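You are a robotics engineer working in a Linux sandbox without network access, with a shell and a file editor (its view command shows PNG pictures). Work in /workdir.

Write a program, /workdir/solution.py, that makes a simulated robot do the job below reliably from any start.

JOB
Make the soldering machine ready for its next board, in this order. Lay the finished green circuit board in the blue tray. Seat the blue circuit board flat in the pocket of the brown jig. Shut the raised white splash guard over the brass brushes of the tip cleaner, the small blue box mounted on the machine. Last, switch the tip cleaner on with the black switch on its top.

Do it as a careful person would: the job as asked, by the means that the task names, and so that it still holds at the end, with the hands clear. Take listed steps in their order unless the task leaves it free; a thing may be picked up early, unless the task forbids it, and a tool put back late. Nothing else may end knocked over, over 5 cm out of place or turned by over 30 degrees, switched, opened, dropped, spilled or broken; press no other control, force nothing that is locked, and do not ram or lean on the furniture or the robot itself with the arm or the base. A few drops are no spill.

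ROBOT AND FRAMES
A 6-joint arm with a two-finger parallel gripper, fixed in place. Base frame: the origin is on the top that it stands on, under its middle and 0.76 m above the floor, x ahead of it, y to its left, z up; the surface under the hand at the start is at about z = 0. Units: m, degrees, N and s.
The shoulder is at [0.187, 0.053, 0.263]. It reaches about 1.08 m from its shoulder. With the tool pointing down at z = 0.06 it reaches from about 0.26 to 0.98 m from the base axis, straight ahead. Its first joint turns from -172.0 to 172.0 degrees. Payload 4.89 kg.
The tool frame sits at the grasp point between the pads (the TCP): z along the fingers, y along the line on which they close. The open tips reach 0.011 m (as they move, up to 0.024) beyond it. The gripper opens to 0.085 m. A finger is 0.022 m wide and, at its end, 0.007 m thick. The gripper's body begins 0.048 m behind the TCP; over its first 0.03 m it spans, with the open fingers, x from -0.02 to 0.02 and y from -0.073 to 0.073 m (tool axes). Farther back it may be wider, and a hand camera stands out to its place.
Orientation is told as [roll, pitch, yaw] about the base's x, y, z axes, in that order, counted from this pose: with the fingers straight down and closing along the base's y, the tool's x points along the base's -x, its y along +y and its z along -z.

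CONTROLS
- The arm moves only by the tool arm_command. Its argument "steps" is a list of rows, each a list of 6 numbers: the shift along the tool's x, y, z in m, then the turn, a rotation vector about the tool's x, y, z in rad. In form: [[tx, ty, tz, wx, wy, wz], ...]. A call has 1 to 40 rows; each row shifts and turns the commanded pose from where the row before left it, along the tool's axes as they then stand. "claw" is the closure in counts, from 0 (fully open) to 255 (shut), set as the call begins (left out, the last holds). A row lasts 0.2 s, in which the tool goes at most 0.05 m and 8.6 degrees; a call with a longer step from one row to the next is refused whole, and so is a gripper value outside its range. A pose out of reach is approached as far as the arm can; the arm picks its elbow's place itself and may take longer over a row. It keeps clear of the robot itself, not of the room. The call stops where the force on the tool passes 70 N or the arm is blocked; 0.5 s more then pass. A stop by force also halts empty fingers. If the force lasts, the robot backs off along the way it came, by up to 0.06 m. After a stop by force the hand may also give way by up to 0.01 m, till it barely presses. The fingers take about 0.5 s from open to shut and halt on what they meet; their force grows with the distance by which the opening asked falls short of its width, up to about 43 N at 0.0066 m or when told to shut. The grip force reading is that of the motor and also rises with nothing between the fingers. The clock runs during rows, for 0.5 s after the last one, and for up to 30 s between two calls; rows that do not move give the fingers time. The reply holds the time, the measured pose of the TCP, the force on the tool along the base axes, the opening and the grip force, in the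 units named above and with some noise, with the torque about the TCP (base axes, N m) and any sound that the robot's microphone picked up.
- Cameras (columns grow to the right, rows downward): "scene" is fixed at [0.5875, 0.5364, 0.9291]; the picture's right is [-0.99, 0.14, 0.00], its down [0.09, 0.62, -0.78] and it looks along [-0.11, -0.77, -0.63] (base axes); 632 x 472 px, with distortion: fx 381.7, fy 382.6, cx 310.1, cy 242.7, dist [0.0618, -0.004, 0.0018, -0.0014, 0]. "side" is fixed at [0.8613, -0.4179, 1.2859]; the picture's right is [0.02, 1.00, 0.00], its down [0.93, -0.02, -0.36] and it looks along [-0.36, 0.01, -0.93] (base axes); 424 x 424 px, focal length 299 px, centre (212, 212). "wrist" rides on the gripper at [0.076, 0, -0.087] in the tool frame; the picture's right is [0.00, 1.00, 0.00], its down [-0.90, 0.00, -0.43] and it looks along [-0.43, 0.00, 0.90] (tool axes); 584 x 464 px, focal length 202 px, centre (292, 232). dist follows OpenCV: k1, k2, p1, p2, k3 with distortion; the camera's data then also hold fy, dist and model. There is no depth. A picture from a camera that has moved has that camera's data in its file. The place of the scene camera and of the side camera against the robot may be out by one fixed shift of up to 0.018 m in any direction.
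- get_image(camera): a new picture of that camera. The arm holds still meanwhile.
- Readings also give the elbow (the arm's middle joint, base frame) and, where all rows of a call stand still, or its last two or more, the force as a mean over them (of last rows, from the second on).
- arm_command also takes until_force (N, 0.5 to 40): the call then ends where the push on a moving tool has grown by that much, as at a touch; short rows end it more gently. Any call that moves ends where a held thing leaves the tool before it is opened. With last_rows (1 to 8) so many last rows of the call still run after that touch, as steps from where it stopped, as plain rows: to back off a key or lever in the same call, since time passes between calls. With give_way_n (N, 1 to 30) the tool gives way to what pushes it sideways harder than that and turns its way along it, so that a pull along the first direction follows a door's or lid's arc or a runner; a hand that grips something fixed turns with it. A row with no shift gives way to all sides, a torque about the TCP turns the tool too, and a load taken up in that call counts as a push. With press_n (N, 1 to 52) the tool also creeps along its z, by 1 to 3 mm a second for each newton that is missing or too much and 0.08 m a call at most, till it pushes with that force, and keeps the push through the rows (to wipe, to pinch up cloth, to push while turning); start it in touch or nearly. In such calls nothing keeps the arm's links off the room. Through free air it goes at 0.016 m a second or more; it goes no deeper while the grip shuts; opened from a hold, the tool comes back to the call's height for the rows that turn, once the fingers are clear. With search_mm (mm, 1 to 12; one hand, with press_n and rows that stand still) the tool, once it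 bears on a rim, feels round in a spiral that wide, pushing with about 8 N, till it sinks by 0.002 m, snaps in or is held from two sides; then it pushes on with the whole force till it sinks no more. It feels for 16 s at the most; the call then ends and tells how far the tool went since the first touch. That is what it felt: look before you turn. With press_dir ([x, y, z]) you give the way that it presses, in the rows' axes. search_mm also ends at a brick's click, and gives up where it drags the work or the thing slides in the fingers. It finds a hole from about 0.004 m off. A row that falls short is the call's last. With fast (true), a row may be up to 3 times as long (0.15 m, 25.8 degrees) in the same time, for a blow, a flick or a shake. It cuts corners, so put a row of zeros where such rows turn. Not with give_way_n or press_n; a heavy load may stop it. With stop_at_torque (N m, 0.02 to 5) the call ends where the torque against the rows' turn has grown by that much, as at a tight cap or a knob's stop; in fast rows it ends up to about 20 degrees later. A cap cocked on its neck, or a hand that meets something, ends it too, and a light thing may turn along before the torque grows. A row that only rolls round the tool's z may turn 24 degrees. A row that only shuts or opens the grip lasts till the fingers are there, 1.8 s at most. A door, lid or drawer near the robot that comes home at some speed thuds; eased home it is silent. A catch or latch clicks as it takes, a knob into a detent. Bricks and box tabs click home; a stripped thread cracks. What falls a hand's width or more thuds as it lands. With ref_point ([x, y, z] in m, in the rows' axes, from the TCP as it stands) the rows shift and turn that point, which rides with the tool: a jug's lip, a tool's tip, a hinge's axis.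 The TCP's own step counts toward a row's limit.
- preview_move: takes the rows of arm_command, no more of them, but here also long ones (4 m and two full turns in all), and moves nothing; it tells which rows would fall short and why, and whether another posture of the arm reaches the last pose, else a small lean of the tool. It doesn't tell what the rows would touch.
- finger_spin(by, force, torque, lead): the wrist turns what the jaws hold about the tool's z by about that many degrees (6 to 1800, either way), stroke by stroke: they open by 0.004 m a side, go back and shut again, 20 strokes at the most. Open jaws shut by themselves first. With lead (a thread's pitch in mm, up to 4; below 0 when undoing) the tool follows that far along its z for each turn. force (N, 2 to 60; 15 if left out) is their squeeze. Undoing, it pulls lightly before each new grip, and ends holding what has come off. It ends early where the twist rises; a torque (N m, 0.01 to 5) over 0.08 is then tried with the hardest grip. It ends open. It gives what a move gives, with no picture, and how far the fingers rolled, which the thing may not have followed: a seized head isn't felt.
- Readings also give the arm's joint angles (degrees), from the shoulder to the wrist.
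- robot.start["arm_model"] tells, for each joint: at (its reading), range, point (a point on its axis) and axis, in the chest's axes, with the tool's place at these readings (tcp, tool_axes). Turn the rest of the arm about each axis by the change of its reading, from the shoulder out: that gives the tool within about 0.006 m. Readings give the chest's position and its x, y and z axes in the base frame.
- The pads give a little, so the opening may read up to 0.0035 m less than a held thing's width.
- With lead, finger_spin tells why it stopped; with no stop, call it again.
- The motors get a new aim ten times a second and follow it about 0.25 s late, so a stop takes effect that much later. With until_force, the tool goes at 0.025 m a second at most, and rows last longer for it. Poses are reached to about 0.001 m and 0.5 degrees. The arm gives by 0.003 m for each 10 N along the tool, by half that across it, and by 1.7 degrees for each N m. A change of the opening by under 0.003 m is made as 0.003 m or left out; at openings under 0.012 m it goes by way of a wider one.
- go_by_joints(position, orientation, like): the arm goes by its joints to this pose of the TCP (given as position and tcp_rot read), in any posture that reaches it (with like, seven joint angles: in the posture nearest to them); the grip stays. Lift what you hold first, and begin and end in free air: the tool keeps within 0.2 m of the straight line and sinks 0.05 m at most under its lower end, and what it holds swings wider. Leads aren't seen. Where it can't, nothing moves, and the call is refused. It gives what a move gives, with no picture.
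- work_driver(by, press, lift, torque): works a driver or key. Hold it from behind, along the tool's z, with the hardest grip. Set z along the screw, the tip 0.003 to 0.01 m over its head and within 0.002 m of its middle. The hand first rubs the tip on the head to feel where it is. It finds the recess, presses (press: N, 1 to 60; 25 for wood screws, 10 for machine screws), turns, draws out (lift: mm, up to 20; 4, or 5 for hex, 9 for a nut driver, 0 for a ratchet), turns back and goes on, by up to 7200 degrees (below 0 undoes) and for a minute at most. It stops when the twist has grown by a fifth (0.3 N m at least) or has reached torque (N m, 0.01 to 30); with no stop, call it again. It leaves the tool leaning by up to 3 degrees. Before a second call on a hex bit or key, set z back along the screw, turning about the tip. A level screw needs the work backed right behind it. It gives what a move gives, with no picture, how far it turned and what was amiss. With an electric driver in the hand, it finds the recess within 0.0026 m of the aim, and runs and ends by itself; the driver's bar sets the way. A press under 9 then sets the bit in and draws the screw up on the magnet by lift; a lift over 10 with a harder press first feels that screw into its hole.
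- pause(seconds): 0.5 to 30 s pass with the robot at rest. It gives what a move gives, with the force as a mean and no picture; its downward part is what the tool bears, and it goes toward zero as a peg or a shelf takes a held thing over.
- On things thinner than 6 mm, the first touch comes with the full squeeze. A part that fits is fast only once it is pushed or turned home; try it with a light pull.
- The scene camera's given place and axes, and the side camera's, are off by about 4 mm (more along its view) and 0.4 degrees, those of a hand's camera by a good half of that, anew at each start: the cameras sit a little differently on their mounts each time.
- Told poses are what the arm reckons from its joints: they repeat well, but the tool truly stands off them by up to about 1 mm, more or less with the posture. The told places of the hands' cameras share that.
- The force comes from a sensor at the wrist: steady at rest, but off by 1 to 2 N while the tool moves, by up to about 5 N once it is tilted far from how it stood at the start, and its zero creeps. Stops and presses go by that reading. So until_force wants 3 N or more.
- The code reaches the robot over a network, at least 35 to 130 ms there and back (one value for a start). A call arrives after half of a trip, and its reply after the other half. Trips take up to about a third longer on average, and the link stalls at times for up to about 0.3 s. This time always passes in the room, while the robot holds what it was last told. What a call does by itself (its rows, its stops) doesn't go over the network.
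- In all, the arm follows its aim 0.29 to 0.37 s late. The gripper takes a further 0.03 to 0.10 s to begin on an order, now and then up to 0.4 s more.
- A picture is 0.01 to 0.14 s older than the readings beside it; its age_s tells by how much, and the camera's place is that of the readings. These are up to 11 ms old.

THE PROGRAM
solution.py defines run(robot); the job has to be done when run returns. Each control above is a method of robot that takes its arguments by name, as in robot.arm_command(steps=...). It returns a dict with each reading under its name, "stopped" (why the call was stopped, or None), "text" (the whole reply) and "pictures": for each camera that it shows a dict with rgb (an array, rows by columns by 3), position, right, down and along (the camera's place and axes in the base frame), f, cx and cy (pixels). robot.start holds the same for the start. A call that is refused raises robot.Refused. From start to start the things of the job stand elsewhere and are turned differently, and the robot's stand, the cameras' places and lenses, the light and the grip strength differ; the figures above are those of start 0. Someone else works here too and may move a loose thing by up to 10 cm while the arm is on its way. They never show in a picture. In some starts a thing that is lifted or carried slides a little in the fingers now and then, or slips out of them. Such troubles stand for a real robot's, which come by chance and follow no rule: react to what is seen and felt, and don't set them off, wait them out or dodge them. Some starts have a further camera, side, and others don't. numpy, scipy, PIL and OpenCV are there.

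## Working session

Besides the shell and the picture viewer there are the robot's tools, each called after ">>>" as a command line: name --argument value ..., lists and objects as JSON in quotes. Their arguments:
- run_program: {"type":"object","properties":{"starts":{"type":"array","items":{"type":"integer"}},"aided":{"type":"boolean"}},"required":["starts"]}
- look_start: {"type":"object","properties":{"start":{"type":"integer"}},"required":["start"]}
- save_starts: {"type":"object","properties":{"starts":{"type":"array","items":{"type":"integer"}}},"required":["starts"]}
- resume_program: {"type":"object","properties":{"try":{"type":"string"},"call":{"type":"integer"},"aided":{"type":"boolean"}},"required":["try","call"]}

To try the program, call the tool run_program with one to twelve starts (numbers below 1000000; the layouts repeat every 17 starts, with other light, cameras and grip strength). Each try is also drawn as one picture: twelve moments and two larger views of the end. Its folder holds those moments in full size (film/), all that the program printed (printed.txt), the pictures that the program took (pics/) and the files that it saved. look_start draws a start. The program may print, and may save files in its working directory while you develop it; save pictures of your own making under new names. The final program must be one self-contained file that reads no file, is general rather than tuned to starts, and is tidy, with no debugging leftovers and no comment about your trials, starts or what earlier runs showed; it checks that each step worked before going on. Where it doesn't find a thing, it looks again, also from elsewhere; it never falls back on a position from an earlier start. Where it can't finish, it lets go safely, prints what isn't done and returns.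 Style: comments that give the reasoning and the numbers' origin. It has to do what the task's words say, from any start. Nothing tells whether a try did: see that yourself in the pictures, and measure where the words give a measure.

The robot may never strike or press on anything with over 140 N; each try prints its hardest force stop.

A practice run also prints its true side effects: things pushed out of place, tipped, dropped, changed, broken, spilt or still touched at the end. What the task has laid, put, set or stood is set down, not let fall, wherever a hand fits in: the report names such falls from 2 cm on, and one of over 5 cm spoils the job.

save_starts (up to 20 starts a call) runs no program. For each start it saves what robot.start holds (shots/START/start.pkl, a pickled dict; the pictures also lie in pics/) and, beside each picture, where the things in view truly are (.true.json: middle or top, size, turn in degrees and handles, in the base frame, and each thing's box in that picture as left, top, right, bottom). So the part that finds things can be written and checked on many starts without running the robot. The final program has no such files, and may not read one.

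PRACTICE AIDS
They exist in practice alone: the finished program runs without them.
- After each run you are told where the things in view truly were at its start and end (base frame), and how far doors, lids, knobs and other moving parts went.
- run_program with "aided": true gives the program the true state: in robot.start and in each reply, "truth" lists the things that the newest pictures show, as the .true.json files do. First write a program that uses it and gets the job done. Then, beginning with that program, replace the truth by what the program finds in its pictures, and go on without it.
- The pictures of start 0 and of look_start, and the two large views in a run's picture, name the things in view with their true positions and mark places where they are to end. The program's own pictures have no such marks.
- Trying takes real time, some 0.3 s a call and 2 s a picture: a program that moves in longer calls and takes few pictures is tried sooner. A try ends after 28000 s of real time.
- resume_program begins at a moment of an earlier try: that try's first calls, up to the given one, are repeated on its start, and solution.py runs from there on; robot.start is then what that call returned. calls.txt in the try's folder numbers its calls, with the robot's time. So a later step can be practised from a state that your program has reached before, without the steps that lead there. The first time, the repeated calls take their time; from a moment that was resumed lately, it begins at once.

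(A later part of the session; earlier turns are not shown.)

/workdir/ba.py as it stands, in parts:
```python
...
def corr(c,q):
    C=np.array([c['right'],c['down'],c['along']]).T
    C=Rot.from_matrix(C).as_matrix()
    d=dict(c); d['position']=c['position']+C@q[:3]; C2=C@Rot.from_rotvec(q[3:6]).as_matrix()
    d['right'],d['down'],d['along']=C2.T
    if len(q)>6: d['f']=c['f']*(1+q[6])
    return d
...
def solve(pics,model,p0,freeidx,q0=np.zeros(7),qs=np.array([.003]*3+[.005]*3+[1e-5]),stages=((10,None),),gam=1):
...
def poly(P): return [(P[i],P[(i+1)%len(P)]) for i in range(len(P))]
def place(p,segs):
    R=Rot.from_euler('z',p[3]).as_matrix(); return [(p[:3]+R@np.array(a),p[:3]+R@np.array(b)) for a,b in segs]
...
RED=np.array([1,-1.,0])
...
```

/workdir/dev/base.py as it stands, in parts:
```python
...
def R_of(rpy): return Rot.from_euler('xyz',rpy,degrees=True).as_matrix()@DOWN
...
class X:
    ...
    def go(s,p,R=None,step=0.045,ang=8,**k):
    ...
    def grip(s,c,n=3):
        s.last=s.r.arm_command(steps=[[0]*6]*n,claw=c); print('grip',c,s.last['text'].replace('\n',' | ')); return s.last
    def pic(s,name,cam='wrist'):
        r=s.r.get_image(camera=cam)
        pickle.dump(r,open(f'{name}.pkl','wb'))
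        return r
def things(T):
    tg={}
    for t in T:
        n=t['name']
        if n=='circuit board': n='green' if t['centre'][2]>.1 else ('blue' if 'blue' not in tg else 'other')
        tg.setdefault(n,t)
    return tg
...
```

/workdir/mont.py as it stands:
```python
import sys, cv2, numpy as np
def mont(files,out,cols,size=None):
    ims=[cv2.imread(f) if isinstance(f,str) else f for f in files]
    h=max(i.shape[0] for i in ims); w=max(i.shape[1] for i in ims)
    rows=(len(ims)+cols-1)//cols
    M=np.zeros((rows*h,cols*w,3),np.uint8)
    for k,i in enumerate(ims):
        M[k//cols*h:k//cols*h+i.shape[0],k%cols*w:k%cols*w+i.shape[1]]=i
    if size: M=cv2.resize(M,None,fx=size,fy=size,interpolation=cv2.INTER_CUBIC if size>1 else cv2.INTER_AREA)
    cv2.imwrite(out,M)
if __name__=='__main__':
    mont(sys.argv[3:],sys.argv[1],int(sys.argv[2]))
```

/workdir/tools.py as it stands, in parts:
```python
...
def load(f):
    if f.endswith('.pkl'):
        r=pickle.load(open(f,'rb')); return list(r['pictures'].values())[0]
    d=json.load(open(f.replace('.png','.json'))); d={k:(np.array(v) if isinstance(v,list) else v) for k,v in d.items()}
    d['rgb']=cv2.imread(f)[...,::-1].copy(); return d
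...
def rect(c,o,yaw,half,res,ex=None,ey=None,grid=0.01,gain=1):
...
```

```bash
cd /workdir; cat runs/004*/printed.txt | cut -c1-150
```

```text
go [ 0.465 -0.612  0.38 ] [0. 0. 0.] -> [0.4646, -0.6126, 0.3792] [0.1, 0.1, 0.1] None F [0.0, 0.3, 0.3] w 0.0852 0.0 [-67.1, 32.8, 0.0, 57.0, 89.6, 9
go [ 0.465 -0.612  0.28 ] [0. 0. 0.] -> [0.465, -0.6121, 0.2803] [0.0, 0.0, 0.1] None F [0.1, 0.2, 0.1] w 0.0852 0.1 [-67.0, 34.5, 0.0, 69.0, 103.4, 9
x cmd [-0.2  0.  -0. ] [-0.  0. -0.] meas [0.1 0.1 0.3] [0.0, 0.0, 0.1] [-67.0, 34.4, 0.0, 69.0, 103.5, 90.0, -67.1] 4.9
x cmd [-0.4  0.  -0. ] [-0.  0. -0.] meas [0.1 0.1 0.3] [0.0, 0.0, 0.1] [-67.0, 34.4, 0.0, 69.0, 103.5, 90.0, -67.1] 5.8
x cmd [-0.6  0.  -0. ] [-0.  0. -0.] meas [0.1 0.1 0.3] [0.0, 0.0, 0.1] [-67.0, 34.4, 0.0, 69.0, 103.5, 90.0, -67.1] 6.7
x cmd [-0.8  0.  -0. ] [-0.  0. -0.] meas [-0.9  0.3  0.2] [0.0, 0.0, 0.1] [-67.1, 34.3, 0.0, 69.2, 103.5, 90.0, -67.1] 7.6
x cmd [-1.  0. -0.] [-0.  0. -0.] meas [-0.9  0.3  0.2] [0.0, 0.0, 0.1] [-67.1, 34.3, 0.0, 69.2, 103.5, 90.0, -67.1] 8.5
x cmd [-1.2  0.  -0. ] [-0.  0. -0.] meas [-0.9  0.3  0.2] [0.0, 0.0, 0.1] [-67.1, 34.3, 0.0, 69.2, 103.5, 90.0, -67.1] 9.4
x cmd [-1.4  0.  -0. ] [-0.  0. -0.] meas [-0.9  0.3  0.2] [0.0, 0.0, 0.1] [-67.1, 34.3, 0.0, 69.2, 103.5, 90.0, -67.1] 10.3
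x cmd [-1.6  0.  -0. ] [-0.  0. -0.] meas [-0.9  0.3  0.2] [0.0, 0.0, 0.1] [-67.1, 34.3, 0.0, 69.2, 103.5, 90.0, -67.1] 11.3
x cmd [-1.8  0.  -0. ] [-0.  0. -0.] meas [-1.8  0.3  0.2] [0.0, 0.0, 0.1] [-67.2, 34.2, 0.0, 69.3, 103.6, 90.0, -67.2] 12.2
x cmd [-2.  0. -0.] [-0.  0. -0.] meas [-1.8  0.3  0.2] [0.0, 0.0, 0.1] [-67.2, 34.2, 0.0, 69.3, 103.6, 90.0, -67.2] 13.1
x cmd [-2.2  0.  -0. ] [-0.  0. -0.] meas [-1.8  0.3  0.2] [0.0, 0.0, 0.1] [-67.2, 34.2, 0.0, 69.3, 103.6, 90.0, -67.2] 14.0
x cmd [-2.4  0.  -0. ] [-0.  0. -0.] meas [-1.8  0.3  0.2] [0.0, 0.0, 0.1] [-67.2, 34.2, 0.0, 69.3, 103.6, 90.0, -67.2] 14.9
x cmd [-2.6  0.  -0. ] [-0.  0. -0.] meas [-1.8  0.3  0.2] [0.0, 0.0, 0.1] [-67.2, 34.2, 0.0, 69.3, 103.6, 90.0, -67.2] 15.8
x cmd [-2.8  0.  -0. ] [-0.  0. -0.] meas [-2.9  0.4 -0.2] [0.0, 0.0, 0.1] [-67.2, 34.1, 0.0, 69.5, 103.7, 90.0, -67.3] 16.7
-x cmd [-2.6  0.  -0. ] [-0.  0. -0.] meas [-2.9  0.4 -0.2] [0.0, 0.0, 0.1] [-67.2, 34.1, 0.0, 69.5, 103.7, 90.0, -67.3] 17.6
-x cmd [-2.4  0.  -0. ] [-0.  0. -0.] meas [-1.9  0.2 -0.1] [0.0, 0.0, 0.1] [-67.1, 34.2, 0.0, 69.3, 103.6, 90.0, -67.2] 18.5
-x cmd [-2.2  0.  -0. ] [-0.  0. -0.] meas [-1.9  0.2 -0.1] [0.0, 0.0, 0.1] [-67.2, 34.2, 0.0, 69.4, 103.6, 90.0, -67.2] 19.4
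-x cmd [-2.  0. -0.] [-0.  0. -0.] meas [-1.9  0.2 -0.1] [0.0, 0.0, 0.1] [-67.2, 34.2, 0.0, 69.4, 103.6, 90.0, -67.2] 20.4
-x cmd [-1.8  0.  -0. ] [-0.  0. -0.] meas [-1.9  0.2 -0.1] [0.0, 0.0, 0.1] [-67.2, 34.2, 0.0, 69.4, 103.6, 90.0, -67.2] 21.2
-x cmd [-1.6  0.  -0. ] [-0.  0. -0.] meas [-1.9  0.2 -0.1] [0.0, 0.0, 0.1] [-67.2, 34.2, 0.0, 69.4, 103.6, 90.0, -67.2] 22.2
-x cmd [-1.4  0.  -0. ] [-0.  0. -0.] meas [-0.9  0.4  0.1] [0.0, 0.0, 0.1] [-67.1, 34.3, 0.0, 69.2, 103.5, 90.0, -67.1] 23.1
-x cmd [-1.2  0.  -0. ] [-0.  0. -0.] meas [-0.9  0.5  0. ] [0.0, 0.0, 0.1] [-67.1, 34.3, 0.0, 69.2, 103.5, 90.0, -67.1] 24.0
y cmd [-1.2  0.3 -0. ] [-0.  0. -0.] meas [-0.9  0.4  0. ] [0.0, 0.0, 0.1] [-67.1, 34.3, 0.0, 69.2, 103.5, 90.0, -67.1] 24.9
y cmd [-1.2  0.6 -0. ] [-0.  0. -0.] meas [-0.9  0.5  0. ] [0.0, 0.0, 0.1] [-67.1, 34.3, 0.0, 69.2, 103.5, 90.0, -67.1] 25.9
y cmd [-1.2  0.9 -0. ] [-0.  0. -0.] meas [-1.   1.4 -0.1] [0.0, 0.0, 0.1] [-67.0, 34.2, 0.0, 69.4, 103.6, 90.0, -67.1] 26.8
y cmd [-1.2  1.2 -0. ] [-0.  0. -0.] meas [-1.   1.3 -0.1] [0.0, 0.0, 0.1] [-67.0, 34.2, 0.0, 69.4, 103.6, 90.0, -67.1] 27.7
y cmd [-1.2  1.5 -0. ] [-0.  0. -0.] meas [-1.   1.3 -0.1] [0.0, 0.0, 0.1] [-67.0, 34.2, 0.0, 69.4, 103.6, 90.0, -67.1] 28.8
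y cmd [-1.2  1.8 -0. ] [-0.  0. -0.] meas [-0.8  2.3  0. ] [0.0, 0.0, 0.1] [-67.0, 34.1, 0.0, 69.6, 103.7, 90.0, -67.1] 29.7
y cmd [-1.2  2.1 -0. ] [-0.  0. -0.] meas [-0.9  2.3  0. ] [0.0, 0.0, 0.1] [-67.0, 34.1, 0.0, 69.6, 103.7, 90.0, -67.1] 30.6
y cmd [-1.2  2.4 -0. ] [-0.  0. -0.] meas [-0.9  2.3 -0.1] [0.0, 0.0, 0.1] [-67.0, 34.1, 0.0, 69.6, 103.7, 90.0, -67.1] 31.5
y cmd [-1.2  2.7 -0. ] [-0.  0. -0.] meas [-0.9  2.3 -0.1] [0.0, 0.0, 0.1] [-67.0, 34.1, 0.0, 69.6, 103.7, 90.0, -67.1] 32.4
y cmd [-1.2  3.  -0. ] [-0.  0. -0.] meas [-1.6  3.5  0.1] [0.0, 0.0, 0.1] [-67.0, 33.9, 0.0, 69.9, 103.8, 90.0, -67.1] 33.3
yaw cmd [-1.2  3.  -0. ] [-0.    0.   -0.11] meas [-1.5  3.5  0. ] [0.0, 0.0, 0.1] [-67.0, 33.9, 0.0, 69.9, 103.8, 90.0, -67.1] 34.2
yaw cmd [-1.2  3.  -0. ] [-0.    0.   -0.23] meas [-1.5  3.5 -0.1] [0.0, 0.0, -0.5] [-67.0, 33.9, 0.0, 69.9, 103.8, 90.0, -66.6] 35.1
yaw cmd [-1.2  3.  -0. ] [-0.    0.   -0.34] meas [-1.5  3.5 -0.1] [0.0, 0.0, -0.4] [-67.0, 33.9, 0.0, 69.9, 103.8, 90.0, -66.6] 36.0
yaw cmd [-1.2  3.  -0. ] [-0.    0.   -0.46] meas [-1.5  3.5 -0.1] [0.0, 0.0, -0.4] [-67.0, 33.9, 0.0, 69.9, 103.8, 90.0, -66.6] 36.9
yaw cmd [-1.2  3.  -0. ] [-0.    0.   -0.57] meas [-1.5  3.5 -0.1] [0.0, 0.0, -0.4] [-67.0, 33.9, 0.0, 69.9, 103.8, 90.0, -66.6] 37.9
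yaw cmd [-1.2  3.  -0. ] [-0.    0.   -0.69] meas [-1.5  3.5 -0.1] [0.0, 0.0, -0.9] [-67.0, 33.9, 0.0, 69.9, 103.8, 90.0, -66.1] 38.8
yaw cmd [-1.2  3.  -0. ] [-0.   0.  -0.8] meas [-1.5  3.5 -0.1] [0.0, 0.0, -0.9] [-67.0, 33.9, 0.0, 69.9, 103.8, 90.0, -66.1] 39.7
yaw cmd [-1.2  3.  -0. ] [-0.    0.   -0.92] meas [-1.6  3.5 -0.1] [0.0, 0.0, -0.9] [-67.0, 33.9, 0.0, 69.9, 103.8, 90.0, -66.1] 40.6
pitch cmd [-1.2  3.  -0. ] [-0.    0.11 -0.92] meas [-1.5  3.5 -0.1] [0.0, 0.0, -0.9] [-67.0, 33.9, 0.0, 69.9, 103.8, 90.0, -66.1] 41.5
pitch cmd [-1.2  3.  -0. ] [-0.    0.23 -0.92] meas [-1.6  3.5 -0.1] [0.0, 0.0, -0.9] [-67.0, 33.9, 0.0, 69.9, 103.8, 90.0, -66.1] 42.4
pitch cmd [-1.2  3.  -0. ] [-0.    0.34 -0.92] meas [-1.5  3.5 -0.1] [0.0, 0.0, -0.9] [-67.0, 33.9, 0.0, 69.9, 103.8, 90.0, -66.1] 43.3
pitch cmd [-1.2  3.  -0. ] [-0.    0.46 -0.92] meas [-1.5  3.5 -0.2] [0.0, 0.5, -0.9] [-66.9, 34.1, 0.0, 69.5, 103.4, 90.5, -65.9] 44.2
pitch cmd [-1.2  3.  -0. ] [-0.    0.57 -0.92] meas [-1.5  3.5 -0.2] [0.0, 0.5, -0.9] [-66.9, 34.1, 0.0, 69.5, 103.4, 90.5, -65.9] 45.1
pitch cmd [-1.2  3.  -0. ] [-0.    0.69 -0.92] meas [-1.4  3.5 -0.1] [0.0, 0.5, -0.9] [-66.9, 34.1, 0.0, 69.5, 103.4, 90.5, -65.9] 46.0
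z cmd [-1.2  3.  -0.5] [-0.    0.69 -0.92] meas [-1.5  3.5 -0.1] [0.0, 0.5, -0.9] [-66.9, 34.1, 0.0, 69.5, 103.4, 90.5, -65.9] 47.1
z cmd [-1.2  3.  -1. ] [-0.    0.69 -0.92] meas [-1.5  3.5 -0.1] [0.0, 0.5, -0.9] [-66.9, 34.1, 0.0, 69.5, 103.4, 90.5, -65.9] 48.1
z cmd [-1.2  3.  -1.5] [-0.    0.69 -0.92] meas [-1.5  3.5 -1.5] [0.0, 0.5, -0.9] [-66.9, 34.2, 0.0, 69.6, 103.5, 90.5, -65.9] 49.0
z cmd [-1.2  3.  -2. ] [-0.    0.69 -0.92] meas [-1.5  3.5 -1.5] [0.0, 0.5, -0.9] [-66.9, 34.2, 0.0, 69.6, 103.5, 90.5, -65.9] 49.9
z cmd [-1.2  3.  -2.5] [-0.    0.69 -0.92] meas [-1.5  3.2 -2.6] [0.0, 0.5, -0.9] [-66.9, 34.2, 0.0, 69.7, 103.7, 90.5, -65.9] 50.8
z cmd [-1.2  3.  -3. ] [-0.    0.69 -0.92] meas [-1.5  3.2 -2.5] [0.0, 0.5, -0.9] [-66.9, 34.2, 0.0, 69.7, 103.7, 90.5, -65.9] 51.7
up cmd [-1.2  3.  17. ] [-0.    0.69 -0.92] meas [-1.4  3.3 17.1] [0.0, 0.5, -0.9] [-66.9, 33.6, 0.0, 67.8, 101.1, 90.5, -65.9] 52.8
dn cmd [-1.2  3.  -3. ] [-0.    0.69 -0.92] meas [-1.3  2.9 -3.2] [0.0, 0.5, -0.9] [-66.9, 34.3, 0.0, 69.7, 103.7, 90.5, -65.9] 55.5
up cmd [-1.2  3.  17. ] [-0.    0.69 -0.92] meas [-1.6  3.3 16.9] [0.0, 0.5, -0.9] [-66.9, 33.6, 0.0, 67.8, 101.2, 90.5, -65.9] 56.6
dn cmd [-1.2  3.  -3. ] [-0.    0.69 -0.92] meas [-1.7  2.9 -2.6] [0.0, 0.5, -0.9] [-66.9, 34.3, 0.0, 69.7, 103.7, 90.5, -66.0] 59.3
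up cmd [-1.2  3.  17. ] [-0.    0.69 -0.92] meas [-0.6  2.9 17.5] [0.0, 0.5, -0.9] [-66.8, 33.7, 0.0, 67.6, 101.0, 90.5, -65.9] 60.4
dn cmd [-1.2  3.  -3. ] [-0.    0.69 -0.92] meas [-0.9  2.7 -2.7] [0.0, 0.5, -0.9] [-66.8, 34.3, 0.0, 69.6, 103.6, 90.5, -65.9] 63.1
up cmd [-1.2  3.  17. ] [-0.    0.69 -0.92] meas [-1.  3. 17.] [0.0, 0.5, -0.9] [-66.8, 33.6, 0.0, 67.7, 101.1, 90.5, -65.9] 64.2
dn cmd [-1.2  3.  -3. ] [-0.    0.69 -0.92] meas [-0.8  2.8 -3.3] [0.0, 0.5, -0.9] [-66.9, 34.3, 0.0, 69.6, 103.7, 90.5, -65.9] 66.9
up cmd [-1.2  3.  17. ] [-0.    0.69 -0.92] meas [-1.   3.  16.8] [0.0, 0.5, -0.9] [-66.9, 33.7, 0.0, 67.7, 101.1, 90.5, -65.9] 68.0
dnF cmd [-1.2  3.  -3. ] [-0.    0.69 -0.92] meas [-1.   3.  -2.5] [0.0, 0.5, -0.9] [-66.9, 34.3, 0.0, 69.6, 103.6, 90.5, -65.9] 70.8
up cmd [-1.2  3.  17. ] [-0.    0.69 -0.92] meas [-1.1  3.1 17.1] [0.0, 0.5, -0.9] [-66.9, 33.6, 0.0, 67.7, 101.1, 90.5, -65.9] 71.9
dnF cmd [-1.2  3.  -3. ] [-0.    0.69 -0.92] meas [-1.2  2.7 -3.1] [0.0, 0.5, -0.9] [-66.9, 34.3, 0.0, 69.6, 103.7, 90.5, -65.9] 74.6
up cmd [-1.2  3.  17. ] [-0.    0.69 -0.92] meas [-1.2  3.  16.9] [0.0, 0.5, -0.9] [-66.9, 33.6, 0.0, 67.7, 101.1, 90.5, -65.9] 75.7
dnF cmd [-1.2  3.  -3. ] [-0.    0.69 -0.92] meas [-1.4  2.6 -3.3] [0.0, 0.5, -0.9] [-66.9, 34.3, 0.0, 69.6, 103.7, 90.5, -65.9] 78.4
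outback cmd [-1.2  3.  -3. ] [-0.    0.69 -0.92] meas [-1.   3.4 -3. ] [0.0, 0.5, -0.9] [-66.8, 34.2, 0.0, 69.7, 103.7, 90.5, -65.9] 79.5
outback cmd [-1.2  3.  -3. ] [-0.    0.69 -0.92] meas [-1.3  3.4 -3. ] [0.0, 0.5, -0.9] [-66.9, 34.2, 0.0, 69.8, 103.7, 90.5, -65.9] 80.6
outback cmd [-1.2  3.  -3. ] [-0.    0.69 -0.92] meas [-1.1  3.  -2.9] [0.1, 0.5, -0.9] [-66.9, 34.3, 0.0, 69.6, 103.7, 90.5, -65.9] 81.7
outback cmd [-1.2  3.  -3. ] [-0.    0.69 -0.92] meas [-1.2  3.4 -3.2] [0.1, 0.5, -0.9] [-66.9, 34.2, 0.0, 69.7, 103.7, 90.5, -65.9] 82.8
outback slow cmd [-1.2  3.  -3. ] [-0.    0.69 -0.92] meas [-1.   3.1 -3.2] [0.0, 0.5, -0.9] [-66.9, 34.3, 0.0, 69.7, 103.7, 90.5, -65.9] 84.9
outback slow cmd [-1.2  3.  -3. ] [-0.    0.69 -0.92] meas [-1.2  3.  -2.8] [0.0, 0.5, -0.9] [-66.9, 34.2, 0.0, 69.7, 103.7, 90.5, -65.9] 87.0
outback slow cmd [-1.2  3.  -3. ] [-0.    0.69 -0.92] meas [-1.   2.9 -3.5] [0.0, 0.5, -0.9] [-66.9, 34.3, 0.0, 69.7, 103.7, 90.5, -65.9] 89.1
outback slow cmd [-1.2  3.  -3. ] [-0.    0.69 -0.92] meas [-0.8  3.6 -3.2] [0.0, 0.5, -0.9] [-66.8, 34.2, 0.0, 69.8, 103.7, 90.5, -65.9] 91.2
```

```bash
cd /workdir; cat > dev/e4.py <<'E'
def run(robot):
    x=X(robot)
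    tg=things(robot.start['truth'])
    g=np.array(tg['green']['centre']); b=np.array(tg['blue']['centre']); j=np.array(tg['jig pocket']['top']); tr=np.array(tg['blue board tray']['top'])
    def truth(name):
        r=x.pic(name); print(name,[(t['name'],t.get('centre'),t.get('yaw'),t.get('tilt'),t.get('now')) for t in r['truth'] if t['name'] in('circuit board','splash guard','tip cleaner switch')])
    def touch(d=.02,f=3,s=.001):
        x.last=robot.arm_command(steps=[[0,0,s,0,0,0]]*int(d/s),until_force=f); print('touch',x.last['text'].replace('\n',' | ')[:330])
    R=R_of([0,0,-15]); q=np.array([.6,.0,0])
    x.go(q+[0,0,.3],R)
    for cl in (0,15,25,40,255):
        x.go(q+[0,0,.035],R); x.grip(cl); touch(.035)
    x.go(q+[0,0,.08],R); x.grip(10)
    x.go(b+[0,0,.06],R); truth('b0')
    x.go([*b[:2],.03],R); x.go([*b[:2],.019],R,step=.003); truth('b1')
    x.grip(255,5); truth('b2')
    x.go([*b[:2],.05],R,step=.01); truth('b3')
    x.go([*b[:2],.27],R); truth('b4')
    x.go([*b[:2],.4],R_of([-60,0,0])); x.pic('under','scene'); x.pic('under2','side')
    x.go([*b[:2],.4],R_of([0,0,-15]))
    R=R_of([0,0,-90])
    x.go([*j[:2],.27],R); truth('j0')
    x.go([*j[:2],.245],R,step=.005); truth('j1')
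    touch(.03); truth('j2')
    x.grip(25,4); truth('j3')
    x.grip(0)
    x.go([*j[:2],.26],R,step=.005); truth('j4')
    x.go(x.p-R@[.03,0,0],R); truth('j5')
E
cat dev/base.py dev/e4.py > solution.py
```

```text
(no output)
```

>>> run_program --starts '[0]' --aided true

```text
start 0: the program ran to its end; ended at 76 s after 46 calls; force stops 0; side effects: none; picture: runs/005_start0/film.png
truly, at the start (base frame, m): circuit board middle [0.475, -0.456, 0.186], turned -94.0 degrees; blue board tray top [0.3, -0.178, 0.003], turned -180.0 degrees; circuit board middle [0.719, 0.035, 0.006], turned 75.0 degrees; jig pocket top [0.465, -0.612, 0.2], turned -180.0 degrees; splash guard middle [0.564, -0.829, 0.295], turned to 90.0 degrees (shut 0.0, open 105.0); tip cleaner switch middle [0.645, -0.812, 0.254], turned to -12.0 degrees (shut -12.0, open 12.0)
truly, at the end (base frame, m): circuit board middle [0.475, -0.456, 0.186], turned -94.0 degrees; blue board tray top [0.3, -0.178, 0.003], turned -180.0 degrees; circuit board middle [0.465, -0.611, 0.206], turned 0.0 degrees; jig pocket top [0.464, -0.612, 0.2], turned 180.0 degrees; splash guard middle [0.564, -0.829, 0.295], turned to 90.0 degrees (shut 0.0, open 105.0); board jig middle [0.464, -0.612, 0.196], turned 180.0 degrees; sliding table middle [0.4, -0.553, 0.169], slid to 0.0 (shut 0.0, open 0.38); soldering iron middle [0.629, -0.574, 0.145], turned 180.0 degrees; right brass roller brush middle [0.574, -0.784, 0.233], turned to 0.0 degrees (shut 0.0, open 360.0); dross tray middle [0.579, -0.784, 0.202], turned -180.0 degrees; left brass roller brush middle [0.598, -0.784, 0.233], turned to 0.0 degrees (shut 0.0, open 360.0); station cord middle [0.769, -0.652, 0.086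]; cleaner signal lead middle [0.736, -0.853, 0.097]; soldering station middle [0.812, -0.517, 0.169], turned 180.0 degrees; soldering station switch middle [0.763, -0.389, 0.204], turned to -12.0 degrees (shut -12.0, open 12.0); cleaner motor lead middle [0.747, -0.87, 0.102]
truly, parts that move: splash guard turns from 0 (shut) to 105 (open) degrees: 90 at the start, 90 to 90 on the way, 90 at the end; tip cleaner switch turns from -12 (shut) to 12 (open) degrees: -12 at the start, -12 to -12 on the way, -12 at the end; soldering station switch turns from -12 (shut) to 12 (open) degrees: -12 at the start, -12 to -12 on the way, -12 at the end; dispenser dish slides from 0 (shut) to 8 (open) mm: -0 at the start, -0 to -0 on the way, -0 at the end; feed length dial turns from -60 (shut) to 60 (open) degrees: 0 at the start, 0 to 0 on the way, 0 at the end; sliding table slides from 0 (shut) to 380 (open) mm: 0 at the start, 0 to 0 on the way, 0 at the end; right brass roller brush turns from 0 (shut) to 360 (open) degrees: 0 at the start, 0 to 0 on the way, 0 at the end; left brass roller brush turns from 0 (shut) to 360 (open) degrees: 0 at the start, 0 to 0 on the way, 0 at the end
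 [0.645, -0.812, 0.254], None, None, -12.0)]
touch t: 68.9 | position: [0.4658, -0.612, 0.2283] | tcp_rot: [-0.3, -0.2, -90.0] | ft_force: [0.2, -0.3, 0.7] | wrist_torque: [0.05, 0.02, 0.0] | grip_width: 0.072 | grasp_force: 42.5 | joint angles: [-66.9, 36.6, 0.0, 73.4, 110.0, 90.3, 23.1] | elbow: [0.1661, -0.2307, 0.6041] | joints allow a turn about the tool's z of: [150.0, -19
j2 [('circuit board', [0.475, -0.456, 0.186], -94.0, 0, None), ('circuit board', [0.465, -0.611, 0.214], 0.0, 0, None), ('splash guard', [0.564, -0.829, 0.295], None, None, 90.0)]
grip 25 t: 70.7 | position: [0.4658, -0.612, 0.2282] | tcp_rot: [-0.3, -0.2, -90.0] | ft_force: [0.3, -0.1, 0.2] | mean force: [0.33, -0.12, 0.35] | wrist_torque: [0.02, 0.04, 0.01] | grip_width: 0.0764 | grasp_force: 0.1 | joint angles: [-66.9, 36.6, 0.0, 73.4, 110.0, 90.3, 23.1] | elbow: [0.1661, -0.2307, 0.6041] | joints allow a turn about the tool's z of: [150.0, -190.0] | chest position: [-0.0, -0.0, 0.2631] | chest axes: [[1.0, 0.0, 0.0], [0.0, 1.0, 0.0], [0.0, 0.0, 1.0]]
j3 [('circuit board', [0.475, -0.456, 0.186], -94.0, 0, None), ('circuit board', [0.465, -0.611, 0.206], 0.0, 0, None), ('splash guard', [0.564, -0.829, 0.295], None, None, 90.0)]
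grip 0 t: 72.3 | position: [0.4658, -0.612, 0.2282] | tcp_rot: [-0.3, -0.2, -90.0] | ft_force: [0.4, -0.1, 0.3] | mean force: [0.36, -0.1, 0.31] | wrist_torque: [0.03, 0.05, 0.02] | grip_width: 0.0852 | grasp_force: 0.0 | joint angles: [-66.9, 36.6, 0.0, 73.4, 110.1, 90.3, 23.1] | elbow: [0.1661, -0.2307, 0.6041] | joints allow a turn about the tool's z of: [150.0, -190.0] | chest position: [-0.0, -0.0, 0.2631] | chest axes: [[1.0, 0.0, 0.0], [0.0, 1.0, 0.0], [0.0, 0.0, 1.0]]
go [ 0.465 -0.612  0.26 ] [  0.   0. -90.] -> [0.4649, -0.6116, 0.2596] [0.2, -0.3, -90.0] None F [0.5, -0.2, -0.3] w 0.0852 0.1 [-67.1, 34.9, 0.0, 71.4, 106.7, 89.9, 22.9] t 74.4 []
j4 [('circuit board', [0.475, -0.456, 0.186], -94.0, 0, None), ('circuit board', [0.465, -0.611, 0.206], 0.0, 0, None), ('splash guard', [0.564, -0.829, 0.295], None, None, 90.0), ('tip cleaner switch', [0.645, -0.812, 0.254], None, None, -12.0)]
go [ 0.4649 -0.6416  0.2596] [  0.   0. -90.] -> [0.4644, -0.6417, 0.2594] [0.3, 0.3, -90.0] None F [0.1, 0.3, -0.1] w 0.0852 0.0 [-68.1, 38.7, 0.0, 64.9, 103.5, 89.6, 21.9] t 75.4 []
j5 [('circuit board', [0.475, -0.456, 0.186], -94.0, 0, None), ('circuit board', [0.465, -0.611, 0.206], 0.0, 0, None), ('splash guard', [0.564, -0.829, 0.295], None, None, 90.0)]
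```

```bash
cd /workdir; cat runs/005*/printed.txt | sed 's/| joint angles.*//; s/wrist_torque[^|]*|//' | cut -c1-260; python3 - <<'E'
from tools import *
R='runs/005_start0/'
mont([load(R+f'{k}.pkl')['rgb'][...,::-1] for k in 'b1 b2 b4 under j0 j1 j2 j3 j5'.split()],'v/a.png',3)
E
```

```text
go [0.6 0.  0.3] [  0.   0. -15.] -> [0.6001, -0.0002, 0.2992] [0.0, -0.1, -14.9] None F [0.3, -0.4, -0.2] w 0.0852 0.0 [-14.4, 7.8, 0.0, 103.6, 111.5, 90.0, 0.5] t 3.2 []
go [0.6   0.    0.035] [  0.   0. -15.] -> [0.5991, -0.0005, 0.0353] [0.1, 0.0, -15.2] None F [0.3, -0.5, 0.2] w 0.0852 0.2 [-14.5, 33.0, 0.0, 117.9, 150.8, 89.9, 0.8] t 5.2 []
grip 0 t: 6.6 | position: [0.5995, -0.0005, 0.0354] | tcp_rot: [0.0, 0.1, -15.4] | ft_force: [0.3, -0.1, 0.2] | mean force: [0.43, -0.2, 0.2] |  grip_width: 0.0852 | grasp_force: 0.1 
touch t: 12.7 | position: [0.5994, -0.0004, 0.0108] | tcp_rot: [0.0, 0.1, -15.4] | ft_force: [0.3, 0.1, 0.8] |  grip_width: 0.0852 | grasp_force: 0.0 
go [0.6   0.    0.035] [  0.   0. -15.] -> [0.5996, -0.0002, 0.0348] [0.0, 0.0, -14.9] None F [0.2, -0.1, -0.1] w 0.0852 0.0 [-14.4, 33.0, 0.0, 117.8, 150.8, 90.0, 0.5] t 13.6 []
grip 15 t: 14.9 | position: [0.5998, -0.0002, 0.0349] | tcp_rot: [0.0, 0.1, -14.9] | ft_force: [0.2, -0.2, -0.4] | mean force: [0.08, -0.18, -0.12] |  grip_width: 0.08 | grasp_force: 0.0 
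touch t: 20.4 | position: [0.5998, -0.0005, 0.0127] | tcp_rot: [0.0, 0.1, -14.9] | ft_force: [0.5, 0.0, 1.1] |  grip_width: 0.08 | grasp_force: 0.0 
go [0.6   0.    0.035] [  0.   0. -15.] -> [0.5997, 0.0007, 0.0346] [0.0, 0.0, -14.9] None F [0.2, -0.2, -0.2] w 0.08 0.1 [-14.3, 33.1, 0.0, 117.8, 150.8, 90.0, 0.6] t 21.3 []
grip 25 t: 22.6 | position: [0.5998, 0.0006, 0.0348] | tcp_rot: [0.0, 0.0, -14.9] | ft_force: [0.2, 0.0, 0.0] | mean force: [0.33, -0.04, 0.0] |  grip_width: 0.0772 | grasp_force: 0.1 
touch t: 27.9 | position: [0.5999, -0.0001, 0.0141] | tcp_rot: [0.0, 0.0, -14.9] | ft_force: [0.3, 0.2, 1.0] |  grip_width: 0.0772 | grasp_force: 0.2 
go [0.6   0.    0.035] [  0.   0. -15.] -> [0.5996, -0.0, 0.0346] [0.0, 0.0, -14.9] None F [0.0, 0.0, -0.1] w 0.0772 0.0 [-14.4, 33.1, 0.0, 117.8, 150.9, 90.0, 0.5] t 28.8 []
grip 40 t: 30.1 | position: [0.5997, -0.0, 0.0346] | tcp_rot: [0.0, 0.0, -14.9] | ft_force: [0.0, -0.1, 0.2] | mean force: [-0.07, -0.1, 0.05] |  grip_width: 0.072 | grasp_force: 0.2 
touch t: 35.0 | position: [0.5998, 0.0002, 0.0153] | tcp_rot: [0.0, 0.0, -14.9] | ft_force: [0.7, 0.3, 0.5] |  grip_width: 0.072 | grasp_force: 0.0 
go [0.6   0.    0.035] [  0.   0. -15.] -> [0.5996, 0.0001, 0.035] [0.0, 0.0, -14.9] None F [0.3, -0.1, -0.3] w 0.072 0.1 [-14.4, 33.0, 0.0, 117.8, 150.9, 90.0, 0.6] t 35.9 []
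grip 255 t: 37.6 | position: [0.5996, 0.0001, 0.0349] | tcp_rot: [0.0, 0.0, -14.9] | ft_force: [0.4, -0.3, -0.3] | mean force: [0.39, -0.05, -0.37] |  grip_width: 0.0 | grasp_force: 35.0 
touch t: 40.9 | position: [0.6, 0.0002, 0.0239] | tcp_rot: [0.0, 0.0, -14.9] | ft_force: [0.0, -0.2, 0.1] |  grip_width: 0.0 | grasp_force: 34.2 
go [0.6  0.   0.08] [  0.   0. -15.] -> [0.6003, -0.0001, 0.0797] [0.0, -0.1, -14.9] None F [0.4, -0.2, -0.3] w 0.0 34.3 [-14.4, 27.3, 0.0, 117.1, 144.5, 90.0, 0.6] t 42.0 []
grip 10 t: 43.7 | position: [0.6003, -0.0, 0.0796] | tcp_rot: [0.0, 0.0, -14.9] | ft_force: [0.3, -0.4, -0.6] | mean force: [0.37, -0.29, -0.65] |  grip_width: 0.082 | grasp_force: 0.2 
go [0.719 0.035 0.066] [  0.   0. -15.] -> [0.7185, 0.0347, 0.0664] [-0.1, 0.2, -14.9] None F [-0.1, -0.1, -0.1] w 0.082 0.1 [-8.7, 39.9, 0.0, 95.8, 135.5, 90.1, 6.3] t 45.0 []
b0 [('circuit board', [0.475, -0.456, 0.186], -94.0, 0, None), ('circuit board', [0.719, 0.035, 0.006], 75.0, 0, None), ('splash guard', [0.564, -0.829, 0.295], None, None, 90.0), ('circuit board', [0.76, -0.183, 0.009], -180.0, 0, None)]
go [0.719 0.035 0.03 ] [  0.   0. -15.] -> [0.7188, 0.0348, 0.0294] [0.0, -0.3, -15.4] None F [0.5, 0.1, 0.5] w 0.082 0.0 [-8.7, 43.5, 0.0, 96.4, 140.2, 90.1, 6.7] t 46.0 []
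go [0.719 0.035 0.019] [  0.   0. -15.] -> [0.7201, 0.0348, 0.0191] [-0.1, 0.1, -14.9] None F [0.1, -0.1, 0.0] w 0.082 0.0 [-8.7, 44.8, 0.0, 95.9, 140.5, 90.1, 6.2] t 47.5 []
b1 [('circuit board', [0.475, -0.456, 0.186], -94.0, 0, None), ('circuit board', [0.719, 0.035, 0.006], 75.0, 0, None), ('splash guard', [0.564, -0.829, 0.295], None, None, 90.0), ('circuit board', [0.76, -0.183, 0.009], -180.0, 0, None)]
grip 255 t: 49.5 | position: [0.7196, 0.035, 0.0198] | tcp_rot: [0.0, 0.1, -14.9] | ft_force: [0.2, -0.4, -0.1] | mean force: [0.22, -0.17, 0.15] |  grip_width: 0.072 | grasp_force: 42.9 
b2 [('circuit board', [0.475, -0.456, 0.186], -94.0, 0, None), ('circuit board', [0.718, 0.035, 0.006], 75.0, 0, None), ('splash guard', [0.564, -0.829, 0.295], None, None, 90.0), ('circuit board', [0.76, -0.183, 0.009], -180.0, 0, None)]
go [0.719 0.035 0.05 ] [  0.   0. -15.] -> [0.719, 0.035, 0.0495] [0.0, 0.1, -14.9] None F [0.2, -0.2, -0.5] w 0.072 43.3 [-8.7, 41.6, 0.0, 95.9, 137.4, 90.0, 6.2] t 51.2 []
b3 [('circuit board', [0.475, -0.456, 0.186], -94.0, 0, None), ('circuit board', [0.718, 0.035, 0.036], 75.0, 0, None), ('splash guard', [0.564, -0.829, 0.295], None, None, 90.0), ('circuit board', [0.76, -0.183, 0.009], -180.0, 0, None)]
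go [0.719 0.035 0.27 ] [  0.   0. -15.] -> [0.7179, 0.0356, 0.2698] [0.0, 0.1, -14.9] None F [0.4, 0.4, -0.5] w 0.072 42.8 [-8.7, 24.8, 0.0, 85.6, 110.3, 90.0, 6.3] t 53.0 []
b4 [('circuit board', [0.475, -0.456, 0.186], -94.0, 0, None), ('circuit board', [0.717, 0.035, 0.256], 75.0, 0, None), ('splash guard', [0.564, -0.829, 0.295], None, None, 90.0), ('circuit board', [0.76, -0.183, 0.009], -180.0, 0, None)]
go [0.719 0.035 0.4  ] [-60.   0.   0.] -> [0.7184, 0.0345, 0.4007] [-60.0, -0.3, -0.2] None F [-0.4, 0.7, 3.4] w 0.072 42.8 [9.3, 29.7, 0.0, 72.6, 86.5, 148.7, 18.6] t 55.5 []
go [0.719 0.035 0.4  ] [  0.   0. -15.] -> [0.7198, 0.0355, 0.3992] [-0.1, -0.3, -14.9] None F [0.2, 0.0, -0.5] w 0.072 42.8 [-8.6, 21.3, 0.0, 71.4, 93.0, 90.1, 6.3] t 58.0 []
go [ 0.465 -0.612  0.27 ] [  0.   0. -90.] -> [0.4628, -0.6123, 0.2704] [-0.2, 0.4, -90.0] None F [0.3, 0.4, -0.5] w 0.072 43.1 [-67.2, 34.9, 0.0, 69.6, 104.1, 90.1, 22.9] t 62.0 []
j0 [('circuit board', [0.475, -0.456, 0.186], -94.0, 0, None), ('circuit board', [0.462, -0.611, 0.257], 0.0, 0, None), ('splash guard', [0.564, -0.829, 0.295], None, None, 90.0), ('tip cleaner switch', [0.645, -0.812, 0.254], None, None, -12.0)]
go [ 0.465 -0.612  0.245] [  0.   0. -90.] -> [0.4652, -0.612, 0.2457] [-0.3, -0.2, -90.0] None F [-0.2, 0.0, -0.1] w 0.072 42.9 [-66.9, 35.8, 0.0, 72.1, 107.9, 90.4, 23.1] t 64.0 []
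j1 [('circuit board', [0.475, -0.456, 0.186], -94.0, 0, None), ('circuit board', [0.464, -0.611, 0.232], 0.0, 0, None), ('splash guard', [0.564, -0.829, 0.295], None, None, 90.0), ('tip cleaner switch', [0.645, -0.812, 0.254], None, None, -12.0)]
touch t: 68.9 | position: [0.4658, -0.612, 0.2283] | tcp_rot: [-0.3, -0.2, -90.0] | ft_force: [0.2, -0.3, 0.7] |  grip_width: 0.072 | grasp_force: 42.5 
j2 [('circuit board', [0.475, -0.456, 0.186], -94.0, 0, None), ('circuit board', [0.465, -0.611, 0.214], 0.0, 0, None), ('splash guard', [0.564, -0.829, 0.295], None, None, 90.0)]
grip 25 t: 70.7 | position: [0.4658, -0.612, 0.2282] | tcp_rot: [-0.3, -0.2, -90.0] | ft_force: [0.3, -0.1, 0.2] | mean force: [0.33, -0.12, 0.35] |  grip_width: 0.0764 | grasp_force: 0.1 
j3 [('circuit board', [0.475, -0.456, 0.186], -94.0, 0, None), ('circuit board', [0.465, -0.611, 0.206], 0.0, 0, None), ('splash guard', [0.564, -0.829, 0.295], None, None, 90.0)]
grip 0 t: 72.3 | position: [0.4658, -0.612, 0.2282] | tcp_rot: [-0.3, -0.2, -90.0] | ft_force: [0.4, -0.1, 0.3] | mean force: [0.36, -0.1, 0.31] |  grip_width: 0.0852 | grasp_force: 0.0 
go [ 0.465 -0.612  0.26 ] [  0.   0. -90.] -> [0.4649, -0.6116, 0.2596] [0.2, -0.3, -90.0] None F [0.5, -0.2, -0.3] w 0.0852 0.1 [-67.1, 34.9, 0.0, 71.4, 106.7, 89.9, 22.9] t 74.4 []
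j4 [('circuit board', [0.475, -0.456, 0.186], -94.0, 0, None), ('circuit board', [0.465, -0.611, 0.206], 0.0, 0, None), ('splash guard', [0.564, -0.829, 0.295], None, None, 90.0), ('tip cleaner switch', [0.645, -0.812, 0.254], None, None, -12.0)]
go [ 0.4649 -0.6416  0.2596] [  0.   0. -90.] -> [0.4644, -0.6417, 0.2594] [0.3, 0.3, -90.0] None F [0.1, 0.3, -0.1] w 0.0852 0.0 [-68.1, 38.7, 0.0, 64.9, 103.5, 89.6, 21.9] t 75.4 []
j5 [('circuit board', [0.475, -0.456, 0.186], -94.0, 0, None), ('circuit board', [0.465, -0.611, 0.206], 0.0, 0, None), ('splash guard', [0.564, -0.829, 0.295], None, None, 90.0)]
```

View /workdir/v/a.png

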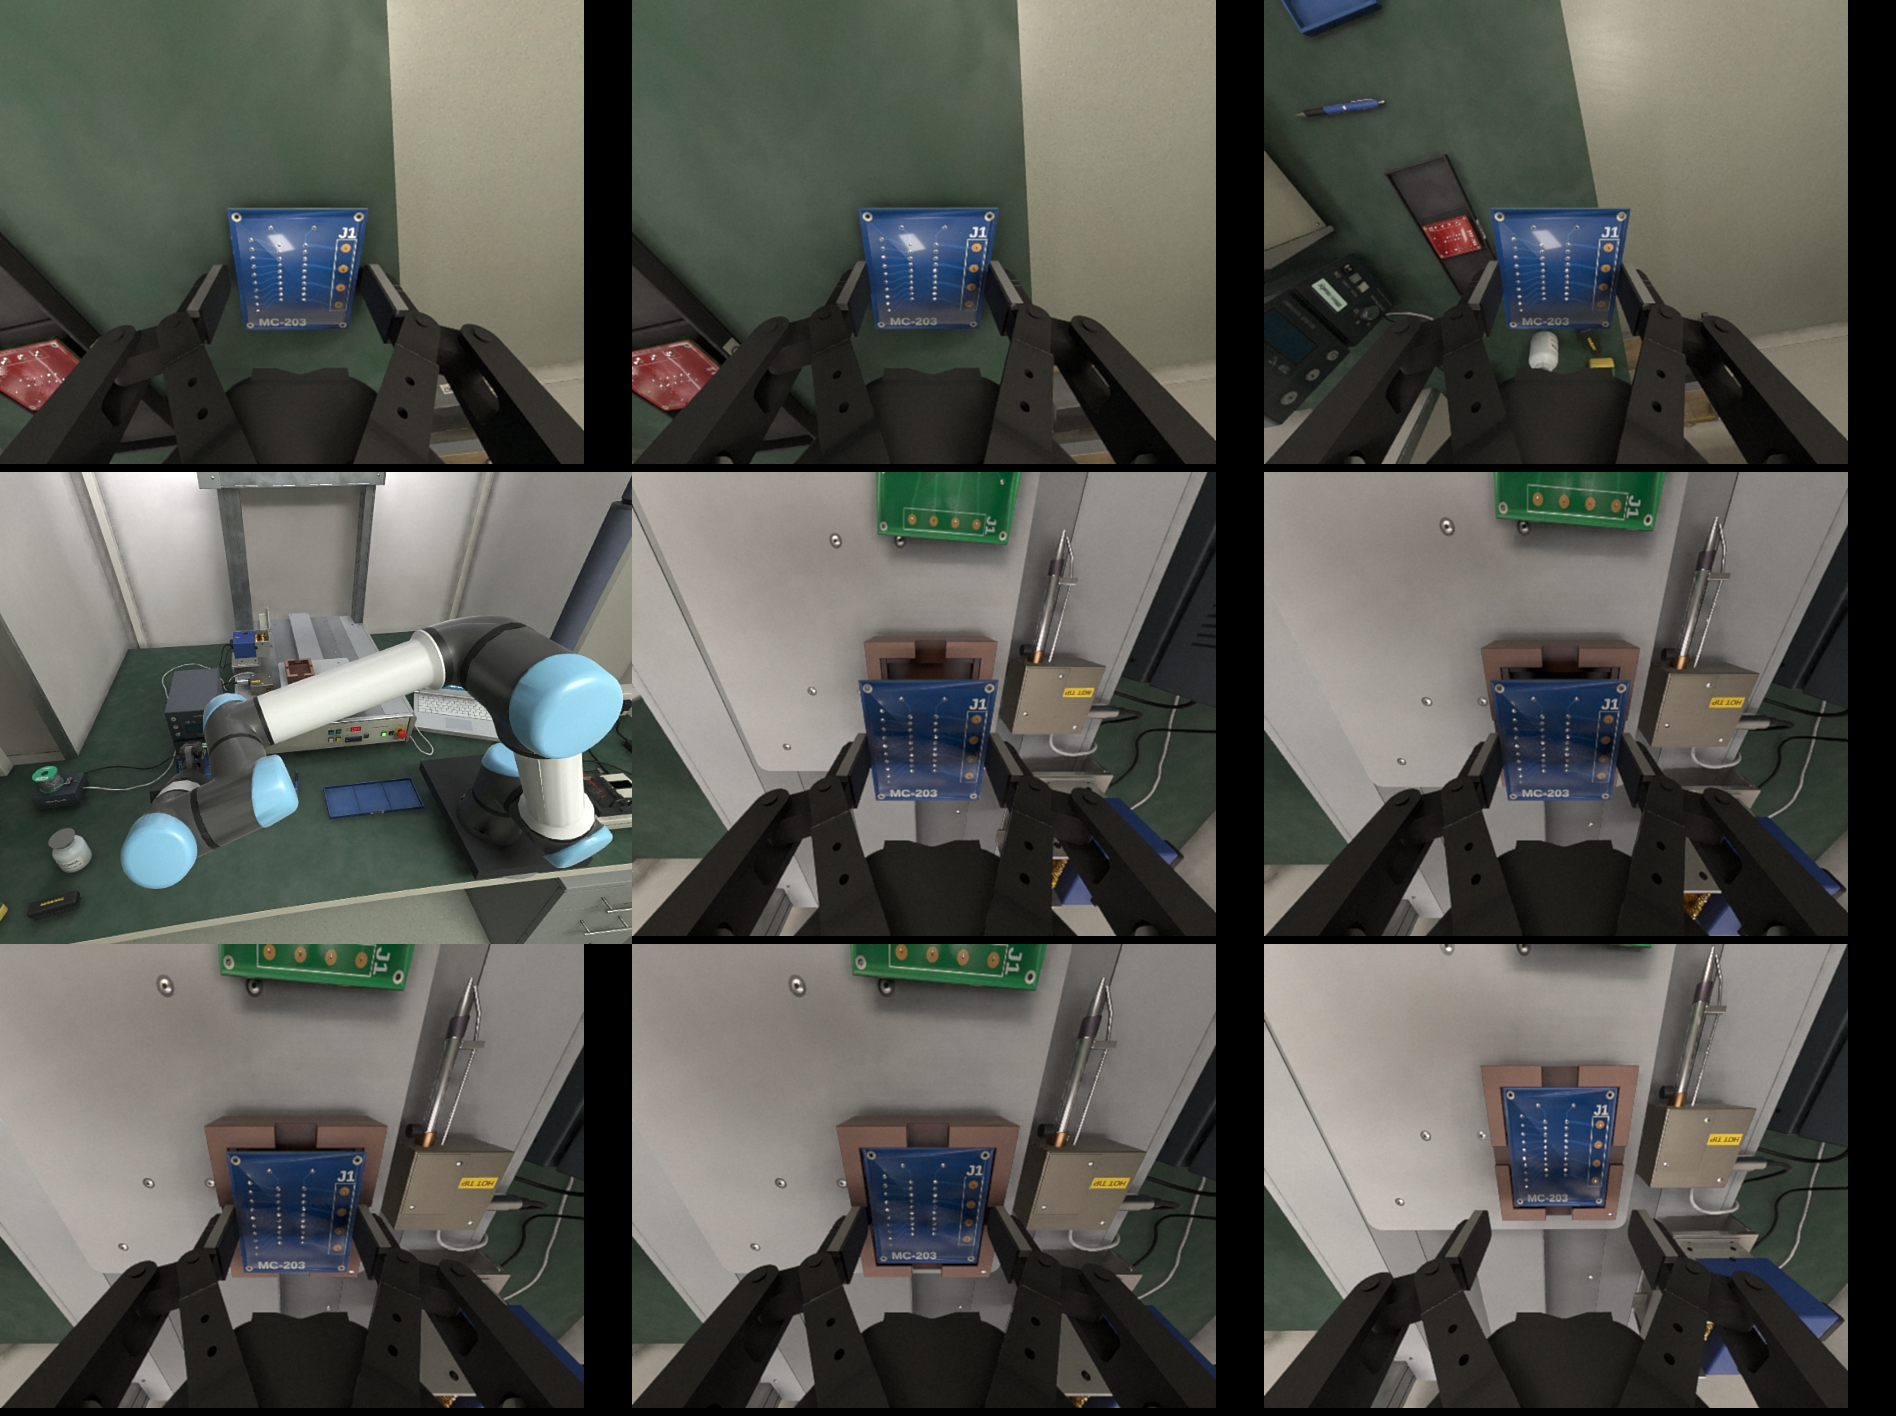

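```bash
cd /workdir; cat > m3.py <<'E'
from ba import *
np.set_printoptions(precision=5,suppress=True,linewidth=150)
q=np.load('q12.npy'); p=np.load('cl12.npy')
pics=[corr(load(f'runs/003_start12/c{k}.pkl'),q) for k in range(9)]
M=Rot.from_euler('z',p[3]).as_matrix(); ez=np.array([0,0,1.])
ims=[rect(pics[k],p[:3]+M@[-.08,-.047,.044],0,.06,.0002,ex=M[:,0],ey=ez) for k in (8,0,5)]
ims+=[rect(pics[k],p[:3]+M@[-.098,-.047,.044],0,.06,.0002,ex=M[:,1],ey=ez) for k in (3,4,7)]
mont(ims,'v/a.png',3)
q=np.load('q0.npy')
pics=[load(f'runs/002_start0/a{k}.pkl') for k in (0,1,2,3,4,6,9)]
pj,q,_=solve(pics,jig,[.465,-.612,.212,0,.0472,.0567,.0372,.0451,.0113,.0074],[0,1,3],stages=((8,RED),(4,RED),(2,RED),(1.5,None),(1.5,None)),qs=np.array([.003]*3+[.005]*3+[1e-2])); print(pj,q*1e3); np.save('q0.npy',q)
def rectp(a,b,z=0): return poly([(a,b,z),(-a,b,z),(-a,-b,z),(a,-b,z)])
top=lambda p: place(p,rectp(p[4],p[5])); BL=np.array([-.5,-.5,1]); tight=np.array([1e-6]*7)
pics=[load(f'runs/002_start0/b{k}.pkl') for k in (0,1,2)]
p,_,_=solve(pics,top,[.3,-.178,.012,0,.14,.056],range(6),q,tight,((6,BL),(4,BL),(2,BL),(1.5,BL))); print('tray',p)
ims=[rect(corr(pics[k],q),[*p[:2],z],0,.15,.0004,gain=1.7) for z in (.012,.006) for k in (1,2)]
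mont(ims,'v/b.png',2)
GR=np.array([-.5,1,-.5])
pics=[load(f'runs/002_start0/a{k}.pkl') for k in (0,2,3,4,5)]
p,_,_=solve(pics,top,[.475,-.456,.189,np.radians(-94),.036,.044],range(6),q,tight,((6,GR),(4,GR),(2,GR),(1.5,GR))); print('green',p)
pics=[load(f'runs/002_start0/b{k}.pkl') for k in (3,4,5)]+[load(f'runs/005_start0/b1.pkl')]
p,_,_=solve(pics,top,[.719,.035,.009,np.radians(75),.036,.044],range(6),q,tight,((6,BL),(4,BL),(2,BL),(1.5,BL))); print('blue',p)
pics=[load(f'runs/005_start0/j{k}.pkl') for k in (3,4,5)]
p,_,_=solve(pics,top,[.465,-.611,.209,0,.036,.044],range(6),q,tight,((6,BL),(4,BL),(2,BL),(1.5,BL))); print('blue in jig',p)
E
python3 m3.py
```

```text
n 1485 mad px 0.164
[ 0.46596 -0.61006  0.212    0.00036  0.0472   0.0567   0.0372   0.0451   0.0113   0.0074 ] [-2.80714 -2.12679 -2.06624 -1.30945  3.77603  2.86543 -2.93456]
n 642 mad px 0.277
tray [ 0.30107 -0.17645  0.01152  0.00245  0.14018  0.05636]
n 511 mad px 0.137
green [ 0.47657 -0.45434  0.1901  -1.63484  0.03612  0.04394]
n 417 mad px 0.273
blue [0.72045 0.03749 0.01055 1.31122 0.03612 0.04416]
n 428 mad px 0.153
blue in jig [ 0.46635 -0.60991  0.21053  0.00066  0.0364   0.04454]
```

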